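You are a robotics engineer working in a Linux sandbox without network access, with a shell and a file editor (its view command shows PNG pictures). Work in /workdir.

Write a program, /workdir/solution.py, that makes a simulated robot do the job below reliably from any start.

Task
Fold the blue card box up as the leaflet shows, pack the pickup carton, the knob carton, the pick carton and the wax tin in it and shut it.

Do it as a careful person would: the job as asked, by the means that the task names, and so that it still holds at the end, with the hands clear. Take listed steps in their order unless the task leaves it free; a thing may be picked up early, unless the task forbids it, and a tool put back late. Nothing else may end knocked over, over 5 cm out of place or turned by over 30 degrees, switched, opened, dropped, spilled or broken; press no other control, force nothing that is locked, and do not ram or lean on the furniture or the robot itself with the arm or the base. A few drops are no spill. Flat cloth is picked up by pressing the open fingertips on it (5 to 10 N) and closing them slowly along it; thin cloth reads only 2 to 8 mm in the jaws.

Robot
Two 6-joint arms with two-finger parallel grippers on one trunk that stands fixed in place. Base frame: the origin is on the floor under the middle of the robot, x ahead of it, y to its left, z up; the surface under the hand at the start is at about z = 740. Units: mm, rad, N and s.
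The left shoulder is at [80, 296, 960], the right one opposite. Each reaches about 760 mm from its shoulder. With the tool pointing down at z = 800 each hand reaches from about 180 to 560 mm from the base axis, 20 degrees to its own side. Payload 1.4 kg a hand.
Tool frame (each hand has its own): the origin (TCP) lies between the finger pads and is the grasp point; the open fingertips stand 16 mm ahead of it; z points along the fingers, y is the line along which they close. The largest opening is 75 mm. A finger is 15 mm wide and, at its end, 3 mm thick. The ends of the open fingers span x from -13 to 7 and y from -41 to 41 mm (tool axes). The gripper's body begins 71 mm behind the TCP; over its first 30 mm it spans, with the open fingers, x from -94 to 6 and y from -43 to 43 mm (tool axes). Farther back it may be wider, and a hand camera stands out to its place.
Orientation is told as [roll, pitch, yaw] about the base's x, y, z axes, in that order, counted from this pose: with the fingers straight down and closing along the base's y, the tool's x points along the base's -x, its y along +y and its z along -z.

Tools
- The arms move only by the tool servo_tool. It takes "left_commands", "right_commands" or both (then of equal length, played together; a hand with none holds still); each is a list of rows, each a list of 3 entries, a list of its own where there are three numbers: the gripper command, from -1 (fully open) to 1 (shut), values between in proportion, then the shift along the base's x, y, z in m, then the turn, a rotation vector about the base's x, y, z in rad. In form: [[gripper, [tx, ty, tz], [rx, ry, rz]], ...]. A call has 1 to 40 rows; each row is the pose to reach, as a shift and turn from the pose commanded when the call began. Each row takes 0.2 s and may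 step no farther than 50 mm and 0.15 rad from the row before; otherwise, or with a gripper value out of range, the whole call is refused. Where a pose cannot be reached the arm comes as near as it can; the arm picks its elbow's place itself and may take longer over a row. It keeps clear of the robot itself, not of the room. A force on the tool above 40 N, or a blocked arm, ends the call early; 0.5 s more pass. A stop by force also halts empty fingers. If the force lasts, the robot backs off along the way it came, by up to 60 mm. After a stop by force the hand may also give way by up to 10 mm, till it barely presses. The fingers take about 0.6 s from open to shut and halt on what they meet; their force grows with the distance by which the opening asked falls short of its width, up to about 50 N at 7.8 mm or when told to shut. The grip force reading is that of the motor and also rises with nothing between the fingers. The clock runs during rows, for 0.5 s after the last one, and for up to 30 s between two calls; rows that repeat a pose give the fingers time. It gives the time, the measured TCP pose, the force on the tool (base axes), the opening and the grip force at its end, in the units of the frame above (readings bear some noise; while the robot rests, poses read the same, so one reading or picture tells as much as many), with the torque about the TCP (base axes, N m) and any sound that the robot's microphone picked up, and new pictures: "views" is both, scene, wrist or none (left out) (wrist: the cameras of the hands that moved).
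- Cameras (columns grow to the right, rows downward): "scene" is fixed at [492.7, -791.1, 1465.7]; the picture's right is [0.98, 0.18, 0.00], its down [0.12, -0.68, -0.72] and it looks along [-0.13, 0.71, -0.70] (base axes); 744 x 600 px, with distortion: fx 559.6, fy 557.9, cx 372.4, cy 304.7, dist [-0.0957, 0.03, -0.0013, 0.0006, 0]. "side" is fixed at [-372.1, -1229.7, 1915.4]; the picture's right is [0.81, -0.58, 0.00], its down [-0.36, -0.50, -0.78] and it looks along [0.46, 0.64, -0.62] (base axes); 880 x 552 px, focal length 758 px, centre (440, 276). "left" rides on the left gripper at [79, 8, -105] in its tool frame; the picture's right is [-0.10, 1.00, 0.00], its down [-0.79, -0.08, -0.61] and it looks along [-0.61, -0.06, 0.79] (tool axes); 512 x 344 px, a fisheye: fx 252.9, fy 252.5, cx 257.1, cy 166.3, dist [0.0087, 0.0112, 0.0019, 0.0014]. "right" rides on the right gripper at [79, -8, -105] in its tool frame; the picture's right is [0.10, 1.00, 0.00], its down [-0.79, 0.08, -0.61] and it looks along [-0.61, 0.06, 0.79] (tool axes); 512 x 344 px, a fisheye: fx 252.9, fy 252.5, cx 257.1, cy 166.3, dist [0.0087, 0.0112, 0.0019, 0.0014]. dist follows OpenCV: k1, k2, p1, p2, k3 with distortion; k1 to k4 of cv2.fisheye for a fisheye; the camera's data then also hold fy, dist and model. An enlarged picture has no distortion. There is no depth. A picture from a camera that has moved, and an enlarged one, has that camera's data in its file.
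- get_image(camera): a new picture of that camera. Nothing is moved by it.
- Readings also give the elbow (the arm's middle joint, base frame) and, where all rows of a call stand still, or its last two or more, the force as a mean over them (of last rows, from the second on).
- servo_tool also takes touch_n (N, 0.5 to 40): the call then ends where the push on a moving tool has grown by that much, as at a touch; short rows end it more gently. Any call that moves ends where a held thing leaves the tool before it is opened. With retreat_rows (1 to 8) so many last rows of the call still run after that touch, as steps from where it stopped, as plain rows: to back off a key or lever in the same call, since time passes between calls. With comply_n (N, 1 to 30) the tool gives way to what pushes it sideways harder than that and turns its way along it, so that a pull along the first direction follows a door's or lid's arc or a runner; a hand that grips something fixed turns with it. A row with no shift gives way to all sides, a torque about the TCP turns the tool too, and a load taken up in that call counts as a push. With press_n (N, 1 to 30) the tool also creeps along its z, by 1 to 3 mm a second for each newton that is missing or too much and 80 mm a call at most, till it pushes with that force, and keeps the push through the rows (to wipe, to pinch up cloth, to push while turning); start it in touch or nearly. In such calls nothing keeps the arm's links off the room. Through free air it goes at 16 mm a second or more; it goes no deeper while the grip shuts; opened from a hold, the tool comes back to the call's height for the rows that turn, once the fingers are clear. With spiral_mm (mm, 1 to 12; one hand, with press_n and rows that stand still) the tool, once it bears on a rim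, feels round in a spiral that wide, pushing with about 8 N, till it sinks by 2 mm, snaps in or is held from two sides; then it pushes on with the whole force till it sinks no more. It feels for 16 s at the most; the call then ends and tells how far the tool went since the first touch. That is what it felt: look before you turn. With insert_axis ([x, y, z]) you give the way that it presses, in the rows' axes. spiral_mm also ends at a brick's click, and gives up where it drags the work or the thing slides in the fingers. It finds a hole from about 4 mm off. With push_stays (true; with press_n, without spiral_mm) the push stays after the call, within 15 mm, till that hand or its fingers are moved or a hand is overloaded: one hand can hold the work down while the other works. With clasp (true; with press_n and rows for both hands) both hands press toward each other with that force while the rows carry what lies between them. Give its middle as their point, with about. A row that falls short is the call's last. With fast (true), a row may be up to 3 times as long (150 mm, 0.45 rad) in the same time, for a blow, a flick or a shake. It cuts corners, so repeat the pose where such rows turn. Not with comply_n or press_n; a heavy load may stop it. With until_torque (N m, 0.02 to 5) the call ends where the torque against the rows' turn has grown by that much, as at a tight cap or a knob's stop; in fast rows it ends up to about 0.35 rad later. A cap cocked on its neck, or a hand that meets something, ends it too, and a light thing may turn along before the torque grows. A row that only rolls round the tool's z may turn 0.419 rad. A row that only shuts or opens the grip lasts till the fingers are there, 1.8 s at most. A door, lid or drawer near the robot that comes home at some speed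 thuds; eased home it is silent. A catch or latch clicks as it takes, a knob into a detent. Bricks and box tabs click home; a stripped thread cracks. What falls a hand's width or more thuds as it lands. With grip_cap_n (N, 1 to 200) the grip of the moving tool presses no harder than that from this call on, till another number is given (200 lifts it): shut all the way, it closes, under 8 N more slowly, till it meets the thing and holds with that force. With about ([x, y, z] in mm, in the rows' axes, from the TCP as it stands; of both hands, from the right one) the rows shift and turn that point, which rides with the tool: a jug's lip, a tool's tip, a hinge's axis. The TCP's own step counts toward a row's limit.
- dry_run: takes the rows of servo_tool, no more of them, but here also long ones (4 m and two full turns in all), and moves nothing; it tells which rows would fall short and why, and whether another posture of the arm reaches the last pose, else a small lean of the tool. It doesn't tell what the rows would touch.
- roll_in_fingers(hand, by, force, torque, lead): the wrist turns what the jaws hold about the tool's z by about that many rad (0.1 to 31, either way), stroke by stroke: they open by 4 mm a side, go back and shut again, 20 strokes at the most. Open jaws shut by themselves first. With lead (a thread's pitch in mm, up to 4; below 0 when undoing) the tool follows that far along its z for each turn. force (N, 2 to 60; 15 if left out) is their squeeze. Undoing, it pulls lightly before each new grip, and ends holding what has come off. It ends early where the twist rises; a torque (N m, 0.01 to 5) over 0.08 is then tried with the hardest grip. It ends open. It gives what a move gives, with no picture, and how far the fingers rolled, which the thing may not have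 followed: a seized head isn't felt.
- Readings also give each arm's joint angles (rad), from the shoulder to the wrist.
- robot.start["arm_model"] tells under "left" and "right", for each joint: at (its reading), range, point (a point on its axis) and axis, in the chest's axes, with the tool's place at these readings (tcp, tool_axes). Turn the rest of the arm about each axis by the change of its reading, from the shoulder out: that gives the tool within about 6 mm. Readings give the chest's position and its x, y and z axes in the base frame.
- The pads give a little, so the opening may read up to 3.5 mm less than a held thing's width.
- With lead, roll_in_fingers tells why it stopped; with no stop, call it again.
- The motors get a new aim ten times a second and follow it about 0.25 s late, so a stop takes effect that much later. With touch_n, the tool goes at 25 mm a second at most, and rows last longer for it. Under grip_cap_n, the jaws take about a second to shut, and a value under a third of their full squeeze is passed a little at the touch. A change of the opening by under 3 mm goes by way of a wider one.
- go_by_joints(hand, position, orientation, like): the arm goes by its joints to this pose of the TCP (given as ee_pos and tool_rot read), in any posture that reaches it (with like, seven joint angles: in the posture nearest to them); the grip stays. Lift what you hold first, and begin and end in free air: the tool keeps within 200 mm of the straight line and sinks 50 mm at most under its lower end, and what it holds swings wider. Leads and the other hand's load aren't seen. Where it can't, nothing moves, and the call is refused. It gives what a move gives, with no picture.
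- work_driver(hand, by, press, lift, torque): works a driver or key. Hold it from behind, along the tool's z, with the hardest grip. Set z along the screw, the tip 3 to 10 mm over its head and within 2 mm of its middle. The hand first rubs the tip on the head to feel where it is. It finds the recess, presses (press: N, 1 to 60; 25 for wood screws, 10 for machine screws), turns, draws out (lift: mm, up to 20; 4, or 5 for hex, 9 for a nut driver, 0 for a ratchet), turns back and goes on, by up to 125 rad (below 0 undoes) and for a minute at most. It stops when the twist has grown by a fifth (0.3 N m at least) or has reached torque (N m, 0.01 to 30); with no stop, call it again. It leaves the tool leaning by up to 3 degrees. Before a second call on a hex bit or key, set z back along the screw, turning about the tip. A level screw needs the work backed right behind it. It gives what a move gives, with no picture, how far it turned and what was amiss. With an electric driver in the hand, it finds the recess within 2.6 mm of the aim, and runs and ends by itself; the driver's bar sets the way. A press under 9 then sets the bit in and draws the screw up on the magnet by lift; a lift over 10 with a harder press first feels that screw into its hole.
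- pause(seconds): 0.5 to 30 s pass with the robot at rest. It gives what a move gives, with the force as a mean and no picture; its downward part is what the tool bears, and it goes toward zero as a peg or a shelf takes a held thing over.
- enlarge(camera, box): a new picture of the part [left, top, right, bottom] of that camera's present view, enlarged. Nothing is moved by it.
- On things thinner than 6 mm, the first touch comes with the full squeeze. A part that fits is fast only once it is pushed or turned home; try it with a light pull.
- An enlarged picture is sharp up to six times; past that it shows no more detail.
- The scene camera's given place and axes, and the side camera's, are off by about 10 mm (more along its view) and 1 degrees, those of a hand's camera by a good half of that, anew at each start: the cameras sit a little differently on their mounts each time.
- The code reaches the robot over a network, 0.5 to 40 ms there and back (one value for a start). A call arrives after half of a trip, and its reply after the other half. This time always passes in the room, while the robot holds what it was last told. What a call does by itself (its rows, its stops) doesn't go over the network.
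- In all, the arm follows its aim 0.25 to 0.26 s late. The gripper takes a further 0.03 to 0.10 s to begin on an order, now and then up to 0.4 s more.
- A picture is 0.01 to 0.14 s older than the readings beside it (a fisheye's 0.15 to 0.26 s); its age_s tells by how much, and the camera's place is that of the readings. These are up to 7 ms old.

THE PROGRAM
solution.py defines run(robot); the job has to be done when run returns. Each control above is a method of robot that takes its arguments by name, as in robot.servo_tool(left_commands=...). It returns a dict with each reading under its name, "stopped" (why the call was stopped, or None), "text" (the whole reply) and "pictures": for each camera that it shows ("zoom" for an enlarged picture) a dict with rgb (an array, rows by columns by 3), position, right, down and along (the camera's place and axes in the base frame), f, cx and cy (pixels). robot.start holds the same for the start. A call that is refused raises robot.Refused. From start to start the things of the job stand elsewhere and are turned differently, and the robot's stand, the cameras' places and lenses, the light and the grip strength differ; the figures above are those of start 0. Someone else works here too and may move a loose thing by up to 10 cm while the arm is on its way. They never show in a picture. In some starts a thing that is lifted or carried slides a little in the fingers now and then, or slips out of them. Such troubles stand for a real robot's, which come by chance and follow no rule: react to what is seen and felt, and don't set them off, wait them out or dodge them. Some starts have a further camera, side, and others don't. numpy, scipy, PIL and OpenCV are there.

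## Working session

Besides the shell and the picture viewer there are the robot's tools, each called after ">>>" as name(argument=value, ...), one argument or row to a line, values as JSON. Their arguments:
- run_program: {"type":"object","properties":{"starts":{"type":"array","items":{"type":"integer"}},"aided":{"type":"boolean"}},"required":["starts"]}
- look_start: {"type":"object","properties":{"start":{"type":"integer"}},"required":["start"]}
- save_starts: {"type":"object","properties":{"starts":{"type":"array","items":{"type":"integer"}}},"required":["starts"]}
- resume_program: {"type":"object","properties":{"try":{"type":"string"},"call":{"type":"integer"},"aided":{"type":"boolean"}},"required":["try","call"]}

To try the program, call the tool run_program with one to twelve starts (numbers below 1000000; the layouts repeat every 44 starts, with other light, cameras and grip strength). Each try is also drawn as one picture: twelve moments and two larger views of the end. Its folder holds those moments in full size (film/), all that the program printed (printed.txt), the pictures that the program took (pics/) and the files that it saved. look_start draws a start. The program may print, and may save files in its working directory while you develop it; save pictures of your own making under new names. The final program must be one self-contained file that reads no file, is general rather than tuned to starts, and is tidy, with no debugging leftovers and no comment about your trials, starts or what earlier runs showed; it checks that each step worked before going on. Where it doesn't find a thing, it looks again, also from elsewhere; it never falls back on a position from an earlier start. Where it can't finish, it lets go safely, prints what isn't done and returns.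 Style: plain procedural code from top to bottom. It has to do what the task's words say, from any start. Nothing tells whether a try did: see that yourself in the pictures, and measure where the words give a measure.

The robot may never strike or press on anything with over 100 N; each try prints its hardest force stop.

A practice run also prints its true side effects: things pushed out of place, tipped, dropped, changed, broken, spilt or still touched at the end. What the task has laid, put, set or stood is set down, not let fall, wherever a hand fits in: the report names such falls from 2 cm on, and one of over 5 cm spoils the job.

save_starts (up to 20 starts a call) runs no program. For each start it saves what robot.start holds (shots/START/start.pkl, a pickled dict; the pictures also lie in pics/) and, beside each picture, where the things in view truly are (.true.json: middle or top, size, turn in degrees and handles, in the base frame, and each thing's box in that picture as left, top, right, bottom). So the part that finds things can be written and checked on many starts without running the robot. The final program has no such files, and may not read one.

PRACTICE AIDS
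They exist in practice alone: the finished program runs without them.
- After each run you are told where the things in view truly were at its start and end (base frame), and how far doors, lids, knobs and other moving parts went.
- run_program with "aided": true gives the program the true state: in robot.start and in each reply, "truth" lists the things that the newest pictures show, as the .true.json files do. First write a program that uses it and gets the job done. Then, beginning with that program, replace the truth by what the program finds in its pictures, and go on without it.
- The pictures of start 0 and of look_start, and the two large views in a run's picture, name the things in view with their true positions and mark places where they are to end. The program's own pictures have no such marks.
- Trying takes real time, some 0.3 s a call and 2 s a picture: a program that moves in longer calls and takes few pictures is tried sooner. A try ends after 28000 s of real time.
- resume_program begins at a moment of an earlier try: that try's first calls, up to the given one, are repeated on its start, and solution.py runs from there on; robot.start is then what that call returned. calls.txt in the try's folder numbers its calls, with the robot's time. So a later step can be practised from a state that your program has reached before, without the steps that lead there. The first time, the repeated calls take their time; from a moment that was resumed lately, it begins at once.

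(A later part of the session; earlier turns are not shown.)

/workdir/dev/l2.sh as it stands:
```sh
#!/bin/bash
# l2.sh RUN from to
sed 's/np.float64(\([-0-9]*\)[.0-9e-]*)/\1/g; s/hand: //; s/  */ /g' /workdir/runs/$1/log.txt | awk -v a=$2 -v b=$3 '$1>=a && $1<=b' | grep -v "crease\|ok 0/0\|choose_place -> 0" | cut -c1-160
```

>>> run_program(
  starts=[24,25,26,27],
)

```text
start 24: the program ran to its end; ended at 1233 s after 657 calls; force stops 0; side effects: none; picture: runs/106_start24/film.png
truly, at the start (base frame, mm): blue card box middle [307.0, -79.0, 741.0], turned -173.0 degrees; pickup carton middle [422.0, 269.0, 753.0], turned 79.0 degrees; blue card box inside top [307.0, -81.0, 743.0], turned -173.0 degrees; knob carton middle [319.0, 232.0, 752.0], turned 117.0 degrees; pick carton middle [605.0, 177.0, 749.0], turned -18.0 degrees; wax tin middle [197.0, 172.0, 749.0], turned -166.0 degrees; blue card box back wall middle [319.0, -186.0, 741.0], turned to -0.0 degrees (shut 90.0, open 0.0); blue card box left side middle [434.0, -64.0, 741.0], turned to -0.0 degrees (shut 90.0, open 0.0); blue card box front wall middle [294.0, 29.0, 741.0], turned to -0.0 degrees (shut 90.0, open 0.0); blue card box wall top middle [291.0, 58.0, 741.0], turned to 0.0 degrees (shut 90.0, open 0.0); blue card box right side middle [179.0, -94.0, 741.0], turned to -0.0 degrees (shut 90.0, open 0.0); blue card box left back ear middle [446.0, -171.0, 741.0], turned to 0.0 degrees (shut 90.0, open 0.0); blue card box left front ear middle [421.0, 43.0, 741.0], turned to -0.0 degrees (shut 90.0, open 0.0); new roller middle [288.0, 360.0, 758.0], turned -70.0 degrees; blue card box inner wall middle [287.0, 88.0, 741.0], turned to 0.0 degrees (shut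 90.0, open 0.0); blue card box right back ear middle [192.0, -200.0, 741.0], turned to 0.0 degrees (shut 90.0, open 0.0)
truly, at the end (base frame, mm): blue card box middle [372.0, -60.0, 741.0], turned -174.0 degrees; pickup carton middle [374.0, -49.0, 756.0], turned 97.0 degrees; blue card box inside top [372.0, -61.0, 743.0], turned -174.0 degrees; knob carton middle [430.0, -42.0, 755.0], turned 97.0 degrees; pick carton middle [316.0, -34.0, 752.0], turned -175.0 degrees; crank middle [303.0, 485.0, 805.0], turned -90.0 degrees; red thumb nut middle [303.0, 520.0, 813.0], turned -90.0 degrees; white spacer middle [303.0, 520.0, 802.0], turned -93.0 degrees; small black nut middle [326.0, 487.0, 779.0], turned -90.0 degrees; new roller middle [288.0, 360.0, 758.0], turned -70.0 degrees; brass guide roller middle [326.0, 487.0, 767.0], turned -90.0 degrees; rusty roller middle [303.0, 520.0, 778.0], turned -90.0 degrees; small black nut middle [326.0, 553.0, 779.0], turned -90.0 degrees; brass guide roller middle [326.0, 553.0, 767.0], turned -90.0 degrees; gold dome knob middle [223.0, -559.0, 749.0], turned -90.0 degrees; tailpiece nut middle [283.0, -559.0, 747.0], turned -90.0 degrees
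truly, parts that move: blue card box back wall turns from 90 (shut) to 0 (open) degrees: -0 at the start, -0.4 to 90.5 on the way, 87.7 at the end; blue card box left side turns from 90 (shut) to 0 (open) degrees: -0 at the start, -0 to 154.5 on the way, 89.6 at the end; blue card box front wall turns from 90 (shut) to 0 (open) degrees: -0 at the start, -0.4 to 90.5 on the way, 89.5 at the end; blue card box wall top turns from 90 (shut) to 0 (open) degrees: 0 at the start, -0.5 to 97.3 on the way, 89.4 at the end; blue card box right side turns from 90 (shut) to 0 (open) degrees: -0 at the start, -0 to 162.1 on the way, 90.7 at the end; blue card box left back ear turns from 90 (shut) to 0 (open) degrees: 0 at the start, -49 to 166.3 on the way, 89.5 at the end; blue card box left front ear turns from 90 (shut) to 0 (open) degrees: -0 at the start, -48.7 to 154.4 on the way, 89.6 at the end; blue card box inner wall turns from 90 (shut) to 0 (open) degrees: 0 at the start, -0.1 to 110.5 on the way, 89.8 at the end
reached 9

start 25: the program ran to its end; ended at 972 s after 564 calls; force stops 0; side effects: none; picture: runs/106_start25/film.png
truly, at the start (base frame, mm): blue card box middle [476.0, 53.0, 741.0], turned 176.0 degrees; pickup carton middle [700.0, 235.0, 753.0], turned -63.0 degrees; blue card box inside top [476.0, 52.0, 743.0], turned 176.0 degrees; knob carton middle [596.0, 315.0, 752.0], turned -89.0 degrees; pick carton middle [525.0, 343.0, 749.0], turned -76.0 degrees; wax tin middle [351.0, 288.0, 749.0], turned 91.0 degrees; blue card box right back ear middle [340.0, -44.0, 741.0], turned to 0.0 degrees (shut 90.0, open 0.0); blue card box right side middle [348.0, 63.0, 741.0], turned to -0.0 degrees (shut 90.0,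 open 0.0); blue card box right lid wing middle [343.0, -151.0, 741.0], turned to 0.0 degrees (shut 90.0, open 0.0); new roller middle [438.0, 410.0, 758.0], turned -70.0 degrees; blue card box right front ear middle [357.0, 171.0, 741.0], turned to -0.0 degrees (shut 90.0, open 0.0); blue card box back wall middle [468.0, -54.0, 741.0], turned to 0.0 degrees (shut 90.0, open 0.0); crank middle [453.0, 535.0, 805.0], turned -90.0 degrees; blue card box inner wall middle [489.0, 221.0, 741.0], turned to 0.0 degrees (shut 90.0, open 0.0); blue card box lid middle [460.0, -157.0, 741.0], turned to 0.0 degrees (shut 90.0, open 0.0); red thumb nut middle [453.0, 570.0, 813.0], turned -90.0 degrees
truly, at the end (base frame, mm): blue card box middle [399.0, -117.0, 742.0], turned 179.0 degrees; pickup carton middle [700.0, 235.0, 753.0], turned -63.0 degrees; blue card box inside top [399.0, -119.0, 743.0], turned 179.0 degrees; knob carton middle [596.0, 315.0, 752.0], turned -89.0 degrees; pick carton middle [525.0, 343.0, 749.0], turned -76.0 degrees; wax tin middle [351.0, 288.0, 749.0], turned 91.0 degrees; blue card box inner wall middle [401.0, -28.0, 797.0], turned to 79.4 degrees (shut 90.0, open 0.0); blue card box back wall middle [398.0, -226.0, 742.0], turned to -0.0 degrees (shut 90.0, open 0.0); blue card box wall top middle [401.0, -3.0, 787.0], turned to 32.9 degrees (shut 90.0, open 0.0); blue card box lid middle [396.0, -329.0, 741.0], turned to 0.0 degrees (shut 90.0, open 0.0); blue card box front wall middle [401.0, -19.0, 763.0], turned to 52.1 degrees (shut 90.0, open 0.0); blue card box right front ear middle [328.0, -37.0, 768.0], turned to 87.1 degrees (shut 90.0, open 0.0); blue card box right back ear middle [279.0, -218.0, 768.0], turned to -35.2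 degrees (shut 90.0, open 0.0); blue card box left back ear middle [517.0, -220.0, 769.0], turned to -39.6 degrees (shut 90.0, open 0.0); blue card box left front ear middle [472.0, -39.0, 767.0], turned to 88.5 degrees (shut 90.0, open 0.0); blue card box right lid wing middle [279.0, -330.0, 742.0], turned to 0.1 degrees (shut 90.0, open 0.0)
truly, parts that move: blue card box right back ear turns from 90 (shut) to 0 (open) degrees: 0 at the start, -72.6 to 0.3 on the way, -35.2 at the end; blue card box right side turns from 90 (shut) to 0 (open) degrees: -0 at the start, -0 to 161.4 on the way, 89.6 at the end; blue card box right lid wing turns from 90 (shut) to 0 (open) degrees: 0 at the start, 0 to 0.2 on the way, 0.1 at the end; blue card box right front ear turns from 90 (shut) to 0 (open) degrees: -0 at the start, -72.4 to 159.9 on the way, 87.1 at the end; blue card box back wall turns from 90 (shut) to 0 (open) degrees: 0 at the start, -0.6 to 0.3 on the way, -0 at the end; blue card box inner wall turns from 90 (shut) to 0 (open) degrees: 0 at the start, -0.2 to 135.6 on the way, 79.4 at the end; blue card box lid turns from 90 (shut) to 0 (open) degrees: 0 at the start, -0.4 to 0.4 on the way, 0 at the end; blue card box lid flap turns from 90 (shut) to 0 (open) degrees: -0 at the start, -0 to -0 on the way, 0 at the end
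FAILED in 3 the tabs do not hold

start 26: the program ran to its end; ended at 1193 s after 635 calls; force stops 0; side effects: none; picture: runs/106_start26/film.png
truly, at the start (base frame, mm): blue card box middle [401.0, -95.0, 741.0], turned 172.0 degrees; pickup carton middle [553.0, 144.0, 753.0], turned -102.0 degrees; blue card box inside top [401.0, -97.0, 743.0], turned 172.0 degrees; knob carton middle [427.0, 196.0, 752.0], turned 28.0 degrees; pick carton middle [440.0, 288.0, 749.0], turned -160.0 degrees; wax tin middle [262.0, 209.0, 749.0], turned 130.0 degrees; blue card box right side middle [275.0, -77.0, 741.0], turned to -0.0 degrees (shut 90.0, open 0.0); blue card box right front ear middle [290.0, 30.0, 741.0], turned to -0.0 degrees (shut 90.0, open 0.0); blue card box right back ear middle [259.0, -183.0, 741.0], turned to 0.0 degrees (shut 90.0, open 0.0); blue card box front wall middle [417.0, 12.0, 741.0], turned to -0.0 degrees (shut 90.0, open 0.0); blue card box wall top middle [421.0, 41.0, 741.0], turned to 0.0 degrees (shut 90.0, open 0.0); blue card box inner wall middle [426.0, 71.0, 741.0], turned to 0.0 degrees (shut 90.0, open 0.0); blue card box back wall middle [386.0, -202.0, 741.0], turned to -0.0 degrees (shut 90.0, open 0.0); new roller middle [338.0, 360.0, 758.0], turned -70.0 degrees; blue card box right lid wing middle [254.0, -290.0, 741.0], turned to 0.0 degrees (shut 90.0, open 0.0); blue card box left side middle [528.0, -114.0, 741.0], turned to -0.0 degrees (shut 90.0, open 0.0)
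truly, at the end (base frame, mm): blue card box middle [366.0, -72.0, 741.0], turned -173.0 degrees; pickup carton middle [368.0, -64.0, 756.0], turned -82.0 degrees; blue card box inside top [366.0, -73.0, 743.0], turned -173.0 degrees; wax tin middle [316.0, -110.0, 752.0], turned -88.0 degrees; crank middle [353.0, 485.0, 805.0], turned -90.0 degrees; red thumb nut middle [353.0, 520.0, 813.0], turned -90.0 degrees; white spacer middle [353.0, 520.0, 802.0], turned -93.0 degrees; small black nut middle [376.0, 487.0, 779.0], turned -90.0 degrees; new roller middle [338.0, 360.0, 758.0], turned -70.0 degrees; brass guide roller middle [376.0, 487.0, 767.0], turned -90.0 degrees; rusty roller middle [353.0, 520.0, 778.0], turned -90.0 degrees; small black nut middle [376.0, 553.0, 779.0], turned -90.0 degrees; gold dome knob middle [273.0, -559.0, 749.0], turned -90.0 degrees; brass guide roller middle [376.0, 553.0, 767.0], turned -90.0 degrees; tailpiece nut middle [333.0, -559.0, 747.0], turned -90.0 degrees; gold dome knob middle [273.0, -611.0, 749.0], turned -90.0 degrees
truly, parts that move: blue card box right side turns from 90 (shut) to 0 (open) degrees: -0 at the start, -0 to 160.5 on the way, 91.2 at the end; blue card box right front ear turns from 90 (shut) to 0 (open) degrees: -0 at the start, -76.8 to 162.8 on the way, 89.6 at the end; blue card box right back ear turns from 90 (shut) to 0 (open) degrees: 0 at the start, -76.8 to 172 on the way, 90.7 at the end; blue card box front wall turns from 90 (shut) to 0 (open) degrees: -0 at the start, -0.2 to 90.7 on the way, 89.5 at the end; blue card box wall top turns from 90 (shut) to 0 (open) degrees: 0 at the start, -0.7 to 97.1 on the way, 91.3 at the end; blue card box inner wall turns from 90 (shut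) to 0 (open) degrees: 0 at the start, -0.2 to 109.6 on the way, 87.9 at the end; blue card box back wall turns from 90 (shut) to 0 (open) degrees: -0 at the start, -0.5 to 90.5 on the way, 87.8 at the end; blue card box right lid wing turns from 90 (shut) to 0 (open) degrees: 0 at the start, 0 to 169.5 on the way, 97.1 at the end
reached 9

start 27: the program ran to its end; ended at 1300 s after 727 calls; force stops 0; side effects: none; picture: runs/106_start27/film.png
truly, at the start (base frame, mm): blue card box middle [423.0, -162.0, 741.0], turned 155.0 degrees; pickup carton middle [572.0, 75.0, 753.0], turned -39.0 degrees; blue card box inside top [422.0, -164.0, 743.0], turned 155.0 degrees; knob carton middle [348.0, 90.0, 752.0], turned 22.0 degrees; pick carton middle [213.0, 60.0, 749.0], turned -7.0 degrees; wax tin middle [293.0, 183.0, 749.0], turned -123.0 degrees; blue card box right side middle [306.0, -109.0, 741.0], turned to -0.0 degrees (shut 90.0, open 0.0); blue card box right back ear middle [261.0, -207.0, 741.0], turned to 0.0 degrees (shut 90.0, open 0.0); new roller middle [288.0, 260.0, 758.0], turned -70.0 degrees; blue card box right front ear middle [351.0, -11.0, 741.0], turned to -0.0 degrees (shut 90.0, open 0.0); blue card box back wall middle [377.0, -261.0, 741.0], turned to 0.0 degrees (shut 90.0, open 0.0); blue card box front wall middle [468.0, -64.0, 741.0], turned to -0.0 degrees (shut 90.0, open 0.0); blue card box wall top middle [480.0, -37.0, 741.0], turned to 0.0 degrees (shut 90.0, open 0.0); crank middle [303.0, 385.0, 805.0], turned -90.0 degrees; blue card box right lid wing middle [226.0, -308.0, 741.0], turned to 0.0 degrees (shut 90.0, open 0.0); blue card box inner wall middle [493.0, -10.0, 741.0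], turned to 0.0 degrees (shut 90.0, open 0.0)
truly, at the end (base frame, mm): blue card box middle [358.0, -71.0, 741.0], turned -174.0 degrees; pickup carton middle [359.0, -74.0, 756.0], turned -80.0 degrees; blue card box inside top [358.0, -72.0, 743.0], turned -174.0 degrees; knob carton middle [417.0, -57.0, 755.0], turned -83.0 degrees; pick carton middle [302.0, -47.0, 752.0], turned 4.0 degrees; wax tin middle [296.0, 174.0, 749.0], turned 166.0 degrees; blue card box lid flap middle [390.0, -358.0, 812.0], turned to 56.4 degrees (shut 90.0, open 0.0); new roller middle [288.0, 260.0, 758.0], turned -70.0 degrees; blue card box right lid wing middle [285.0, -286.0, 794.0], turned to 93.9 degrees (shut 90.0, open 0.0); blue card box lid middle [381.0, -277.0, 773.0], turned to -0.7 degrees (shut 90.0, open 0.0); blue card box wall top middle [349.0, 7.0, 794.0], turned to 90.7 degrees (shut 90.0, open 0.0); blue card box front wall middle [349.0, 11.0, 768.0], turned to 89.5 degrees (shut 90.0, open 0.0); blue card box right front ear middle [277.0, -1.0, 768.0], turned to 89.6 degrees (shut 90.0, open 0.0); blue card box inner wall middle [349.0, 4.0, 768.0], turned to 88.5 degrees (shut 90.0, open 0.0); crank middle [303.0, 385.0, 805.0], turned -90.0 degrees; blue card box left lid wing middle [476.0, -265.0, 794.0], turned to 92.9 degrees (shut 90.0, open 0.0)
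truly, parts that move: blue card box right side turns from 90 (shut) to 0 (open) degrees: -0 at the start, -0 to 162 on the way, 89.8 at the end; blue card box right back ear turns from 90 (shut) to 0 (open) degrees: 0 at the start, -76.4 to 172 on the way, 100.7 at the end; blue card box right front ear turns from 90 (shut) to 0 (open) degrees: -0 at the start, -76.1 to 161 on the way, 89.6 at the end; blue card box back wall turns from 90 (shut) to 0 (open) degrees: 0 at the start, -0.8 to 14.9 on the way, 14.5 at the end; blue card box front wall turns from 90 (shut) to 0 (open) degrees: -0 at the start, -0.1 to 90.5 on the way, 89.5 at the end; blue card box wall top turns from 90 (shut) to 0 (open) degrees: 0 at the start, -0.5 to 97.1 on the way, 90.7 at the end; blue card box right lid wing turns from 90 (shut) to 0 (open) degrees: 0 at the start, 0 to 163.2 on the way, 93.9 at the end; blue card box inner wall turns from 90 (shut) to 0 (open) degrees: 0 at the start, -0.1 to 108.2 on the way, 88.5 at the end
FAILED in 7 the wax tin does not get into the box
```

```bash
cd /workdir/runs; for d in 106_*; do echo $d; grep -E "==|!!|STOP|BAD|would meet|put_aside|turn_item|Trace|click|thud" $d/log.txt | grep -v "held thing left" | sed 's/  */ /g' | cut -c1-120 | uniq -f2 | head -24; done; cd /workdir/dev; ./l2.sh 106_start25 150 600 | awk '/== 2/{f=1} f' | cut -c1-120 | head -90
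```

```text
106_start24
 0 0 == 0 finding the things cpu 0
 28 68 == 1 the side walls cpu 9
 131 270 == 2 the front ears cpu 40
 196 405 == 3 the front wall cpu 63
 262 517 TEXT 02], [0.0, 1.0, 0.0], [-0.0002, 0.0, 1.0]] heard: click, click
 265 524 == 4 the back ears cpu 66
 306 639 == 5 the wings and the flap cpu 108
 447 895 == 6 the back wall cpu 124
 475 951 == 7 packing cpu 128
 483 965 !! Setback the fingers did not close on the pickup carton
 493 978 !! Setback the pickup carton has been moved
 538 1044 put_aside pick carton
 572 1095 put_aside wax tin
 594 1131 look#93l BAD 5/19 371 -55 7
 608 1150 == 8 shutting cpu 136
106_start25
 0 0 == 0 finding the things cpu 0
 27 60 == 1 the side walls cpu 8
 194 394 == 2 the front ears cpu 70
 300 587 == 3 the front wall cpu 90
106_start26
 0 0 == 0 finding the things cpu 0
 28 65 == 1 the side walls cpu 9
 143 276 == 2 the front ears cpu 35
 218 433 == 3 the front wall cpu 52
 290 549 TEXT 02], [0.0, 1.0, 0.0], [-0.0002, 0.0, 1.0]] heard: click, click
 293 556 == 4 the back ears cpu 57
 338 653 == 5 the wings and the flap cpu 66
 478 912 == 6 the back wall cpu 86
 493 944 == 7 packing cpu 87
 493 944 put_aside pickup carton
 587 1103 == 8 shutting cpu 90
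106_start27
 0 0 == 0 finding the things cpu 0
 28 62 == 1 the side walls cpu 9
 78 162 put_aside knob carton .
 155 291 == 2 the front ears cpu 35
 168 330 put_aside pick carton .
 261 507 == 3 the front wall cpu 63
 333 627 TEXT 02], [0.0, 1.0, 0.0], [-0.0002, 0.0, 1.0]] heard: click, click
 336 634 == 4 the back ears cpu 69
 384 739 == 5 the wings and the flap cpu 89
 549 1029 == 6 the back wall cpu 108
 564 1062 == 7 packing cpu 109
 620 1134 put_aside wax tin
 727 1300 !! Failure the wax tin does not get into the box
 194 394 == 2 the front ears cpu 70
 194 394 choose_place -> 1 (405 -95 -8) 5s
 194 394 move_box (405 -95 -8)
 197 408 look#33r ok 94/107 466 -94 -16
 204 417 look#34r ok 95/108 401 -95 -8
 204 417 make_room -> P(15 {left, pitch: -6} (0, -50)) 6s
 204 417 move_box (375 -120 2)
 206 422 look#35r ok 95/109 402 -95 -8
 216 433 look#36r ok 101/111 372 -121 2
 216 433 make_room -> P(21 {right, flip: 1, along: 0, pitch: -3} None) 3s
 216 433 lift inner right {right, flip: 1, along: 0, pitch: -3}
 218 437 look#37r ok 59/66 373 -120 2
 234 460 look#38r ok 25/26 373 -119 2 IW=6
 234 460 make_room -> P(21 {right, flip: 1, along: 0, pitch: -3} None) 0s
 234 460 lift inner right {right, flip: 1, along: 0, pitch: 3}
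 236 464 look#39r ok 62/70 374 -119 2
 255 490 look#40r ok 0/27 374 -119 2 IW=17?
 257 496 look#41l ok 105/114 374 -119 2 IW=17
 257 496 fold front ear+ 78 145 158 (375 -120 2)
 257 496 bend front ear+ 145 (375 -120 2)
 257 496 make_room -> P(18 {left, yaw: 0, lean: 20, pitch: -30} (0, -50)) 0s
 257 496 hold_down right 0 -50 . 14
 259 501 look#42r ok 102/105 374 -120 2
 263 507 look#43l ok 63/69 376 -120 2
 273 528 look#44l ok 71/73 377 -119 3 S+=85 FE+=88
 273 528 fold front ear- 78 145 158 (375 -120 2)
 273 528 bend front ear- 145 (375 -120 2)
 273 528 move_box (390 -120 -8)
 276 544 look#45r ok 89/96 376 -119 2
 283 553 look#46r ok 96/104 391 -117 -8
 283 553 make_room -> P(21 {left, yaw: 0, lean: 20, pitch: 0} (0, -50)) 6s
 283 553 hold_down right 0 -50 . 14
 285 558 look#47r ok 101/107 390 -117 -8
 289 566 look#48l ok 110/112 388 -117 -8
 300 587 look#49l ok 144/148 389 -117 -7 S-=84 FE-=87
 300 587 == 3 the front wall cpu 90
 300 587 roll_front
 300 587 make_room -> P(6 {left, pitch: -6} (0, -50)) 0s
 300 587 seat +
 303 598 look#50r ok 92/95 389 -117 -8
 307 603 seat -
 310 613 look#51l ok 120/128 389 -118 -8 S+=92
 314 618 hold_down right 0 -50 . 14
 317 628 look#52r ok 115/129 390 -116 -8 S-=93
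 321 635 look#53l ok 102/113 391 -119 -8
 348 670 squeeze_front -> False 0s
 359 687 squeeze_front -> False 0s
 361 690 press_front 0
 363 692 front_stands -> False 0s
 363 692 roll_front
 365 695 look#54r ok 105/134 397 -115 -8 FW=50? IW=61
 367 698 look#55r ok 100/110 399 -116 -9 FW=48
 367 698 move_box (375 -120 2)
 370 711 look#56r ok 72/81 400 -115 -9
 379 721 look#57r ok 88/97 377 -119 2
 379 721 make_room -> P(21 {left, pitch: -6} (0, -50)) 4s
 379 721 hold_down right 0 -50 . 14
 381 730 look#58r ok 104/123 378 -120 2
 385 735 turn_over_again {left, pitch: -6}
 387 740 look#59l ok 72/75 378 -123 2
 391 746 STOP stopped in row 3 (left hand): the held thing left the tool; the commanded pose is now the measured one
 399 755 STOP stopped in row 5 (left hand): the held thing left the tool; the commanded pose is now the measured one
 403 760 STOP stopped in row 1 (left hand): the held thing left the tool; the commanded pose is now the measured one
 417 778 squeeze_front -> False 0s
 418 778 STOP stopped in row 8 (left hand): the held thing left the tool; the commanded pose is now the measured one
 432 798 squeeze_front -> False 0s
 434 801 press_front 0
 436 803 front_stands -> False 0s
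 436 803 roll_front
 438 806 look#60l ok 91/98 383 -121 1 FW=50 IW=59
 438 806 make_room -> P(21 {left, pitch: -6} (0, -50)) 0s
 438 806 hold_down right 0 -50 . 14
 440 809 look#61r ok 96/114 382 -118 2
 444 814 turn_over_again {left, pitch: -6}
 446 816 look#62l ok 76/77 383 -118 2
 454 828 STOP stopped in row 5 (left hand): the held thing left the tool; the commanded pose is now the measured one
 468 847 squeeze_front -> True 0s
 470 850 press_front 0
 472 851 front_stands -> False 0s
 472 851 roll_front
 474 854 look#63l ok 114/123 388 -118 1 FW=50 IW=56
 474 854 make_room -> P(20 {left, pitch: -6} (0, -50)) 0s
 474 854 hold_down right 0 -50 . 14
 476 857 look#64r ok 93/113 388 -115 1
 480 861 turn_over_again {left, pitch: -6}
 482 864 look#65l ok 70/73 388 -117 1
 491 876 STOP stopped in row 5 (left hand): the held thing left the tool; the commanded pose is now the measured one
 505 894 squeeze_front -> False 0s
 506 894 STOP stopped in row 8 (left hand): the held thing left the tool; the commanded pose is now the measured one
 520 914 squeeze_front -> False 0s
```

```bash
cd /workdir/dev; ./l2.sh 106_start27 600 727 | cut -c1-200 | head -200
```

```text
 601 1108 look#94l ok 63/89 369 -66 8
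 601 1108 item knob carton 0.92 [430. -53. 99.] None
 601 1108 pack pick carton
 601 1108 pick_up pick carton {left, yaw: 180, roll: 0, pitch: 0, ahead: -2, aside: 3, width: 38, straight: 180.0}
 603 1113 item pick carton 0.86 [383. 271. 105.] None
 610 1121 put_down {left, yaw: 180, roll: 0, pitch: 0, ahead: -2, aside: 3, width: 38, straight: 180.0} . 3
 612 1126 look#96l ok 142/163 369 -66 8
 620 1134 look#97l ok 135/163 370 -66 8
 620 1134 item pick carton 0.96 [317. -42. 4.] None
 620 1134 pack wax tin
 620 1134 put_aside wax tin
 620 1134 plan_aside -> P(22 {left, yaw: 310, roll: 0, pitch: 0, ahead: -2, aside: 0, width: 47, straight: 0} None) [308. 184. -75.] 1s
 620 1134 pick_up wax tin {left, yaw: 310, roll: 0, pitch: 0, ahead: -2, aside: 0, width: 47, straight: 0}
 622 1139 look#98l ok 62/71 370 -66 8
 622 1139 item wax tin 0.93 [305. 186. 24.] None
 627 1146 put_down {left, yaw: 310, roll: 0, pitch: 0, ahead: -2, aside: 0, width: 47, straight: 0} . 0
 637 1158 look#100l ok 19/19 370 -66 8
 637 1158 item wax tin 0.94 [309. 182. -6.] None
 637 1158 put_aside wax tin
 637 1158 plan_aside -> P(22 {left, yaw: 10, roll: 0, pitch: 0, ahead: -2, aside: 0, width: 47, straight: 0} None) [308. 184. -75.] 1s
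 637 1158 pick_up wax tin {left, yaw: 10, roll: 0, pitch: 0, ahead: -2, aside: 0, width: 47, straight: 0}
 639 1166 look#101l ok 58/65 370 -65 8
 639 1166 item wax tin 0.94 [309. 186. 40.] None
 644 1172 put_down {left, yaw: 10, roll: 0, pitch: 0, ahead: -2, aside: 0, width: 47, straight: 0} . 0
 654 1187 look#103l ok 19/19 370 -65 8
 654 1187 item wax tin 0.93 [309. 183. 39.] None
 654 1187 put_aside wax tin
 654 1187 plan_aside -> P(22 {left, yaw: 320, roll: 0, pitch: 0, ahead: -2, aside: 0, width: 46, straight: 0} None) [308. 184. -75.] 1s
 654 1187 pick_up wax tin {left, yaw: 320, roll: 0, pitch: 0, ahead: -2, aside: 0, width: 46, straight: 0}
 656 1194 look#104l ok 63/77 370 -65 8
 656 1194 item wax tin 0.94 [307. 185. 3.] None
 663 1202 put_down {left, yaw: 320, roll: 0, pitch: 0, ahead: -2, aside: 0, width: 46, straight: 0} . 0
 673 1216 look#106l ok 19/19 370 -65 8
 673 1216 item wax tin 0.93 [309. 181. 1.] None
 673 1216 put_aside wax tin
 673 1216 plan_aside -> P(22 {left, yaw: 0, roll: 0, pitch: 0, ahead: -2, aside: -3, width: 46, straight: 0} None) [308. 180. -75.] 1s
 673 1216 pick_up wax tin {left, yaw: 0, roll: 0, pitch: 0, ahead: -2, aside: -3, width: 46, straight: 0}
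 675 1223 look#107l ok 62/74 370 -65 8
 675 1223 item wax tin 0.94 [308. 184. 6.] None
 682 1231 put_down {left, yaw: 0, roll: 0, pitch: 0, ahead: -2, aside: -3, width: 46, straight: 0} . 0
 692 1245 look#109l ok 19/19 371 -65 8
 692 1245 item wax tin 0.93 [308. 178. 39.] None
 692 1245 put_aside wax tin
 692 1245 plan_aside -> P(22 {left, yaw: 320, roll: 0, pitch: 0, ahead: -2, aside: 0, width: 46, straight: 0} None) [308. 180. -75.] 1s
 692 1245 pick_up wax tin {left, yaw: 320, roll: 0, pitch: 0, ahead: -2, aside: 0, width: 46, straight: 0}
 694 1252 look#110l ok 63/76 371 -65 8
 694 1252 item wax tin 0.94 [309. 182. 39.] None
 699 1258 put_down {left, yaw: 320, roll: 0, pitch: 0, ahead: -2, aside: 0, width: 46, straight: 0} . 0
 708 1272 look#112l ok 19/19 371 -65 8
 708 1272 item wax tin 0.93 [307. 178. 15.] None
 708 1272 put_aside wax tin
 708 1272 plan_aside -> P(22 {left, yaw: 340, roll: 0, pitch: 0, ahead: -2, aside: 0, width: 46, straight: 0} None) [308. 180. -75.] 1s
 708 1272 pick_up wax tin {left, yaw: 340, roll: 0, pitch: 0, ahead: -2, aside: 0, width: 46, straight: 0}
 710 1278 look#113l ok 66/82 371 -65 8
 710 1278 item wax tin 0.93 [307. 181. -7.] None
 717 1286 put_down {left, yaw: 340, roll: 0, pitch: 0, ahead: -2, aside: 0, width: 46, straight: 0} . 0
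 727 1300 look#115l ok 19/19 371 -65 7
 727 1300 item wax tin 0.93 [308. 177. 30.] None
 727 1300 !! Failure the wax tin does not get into the box
```

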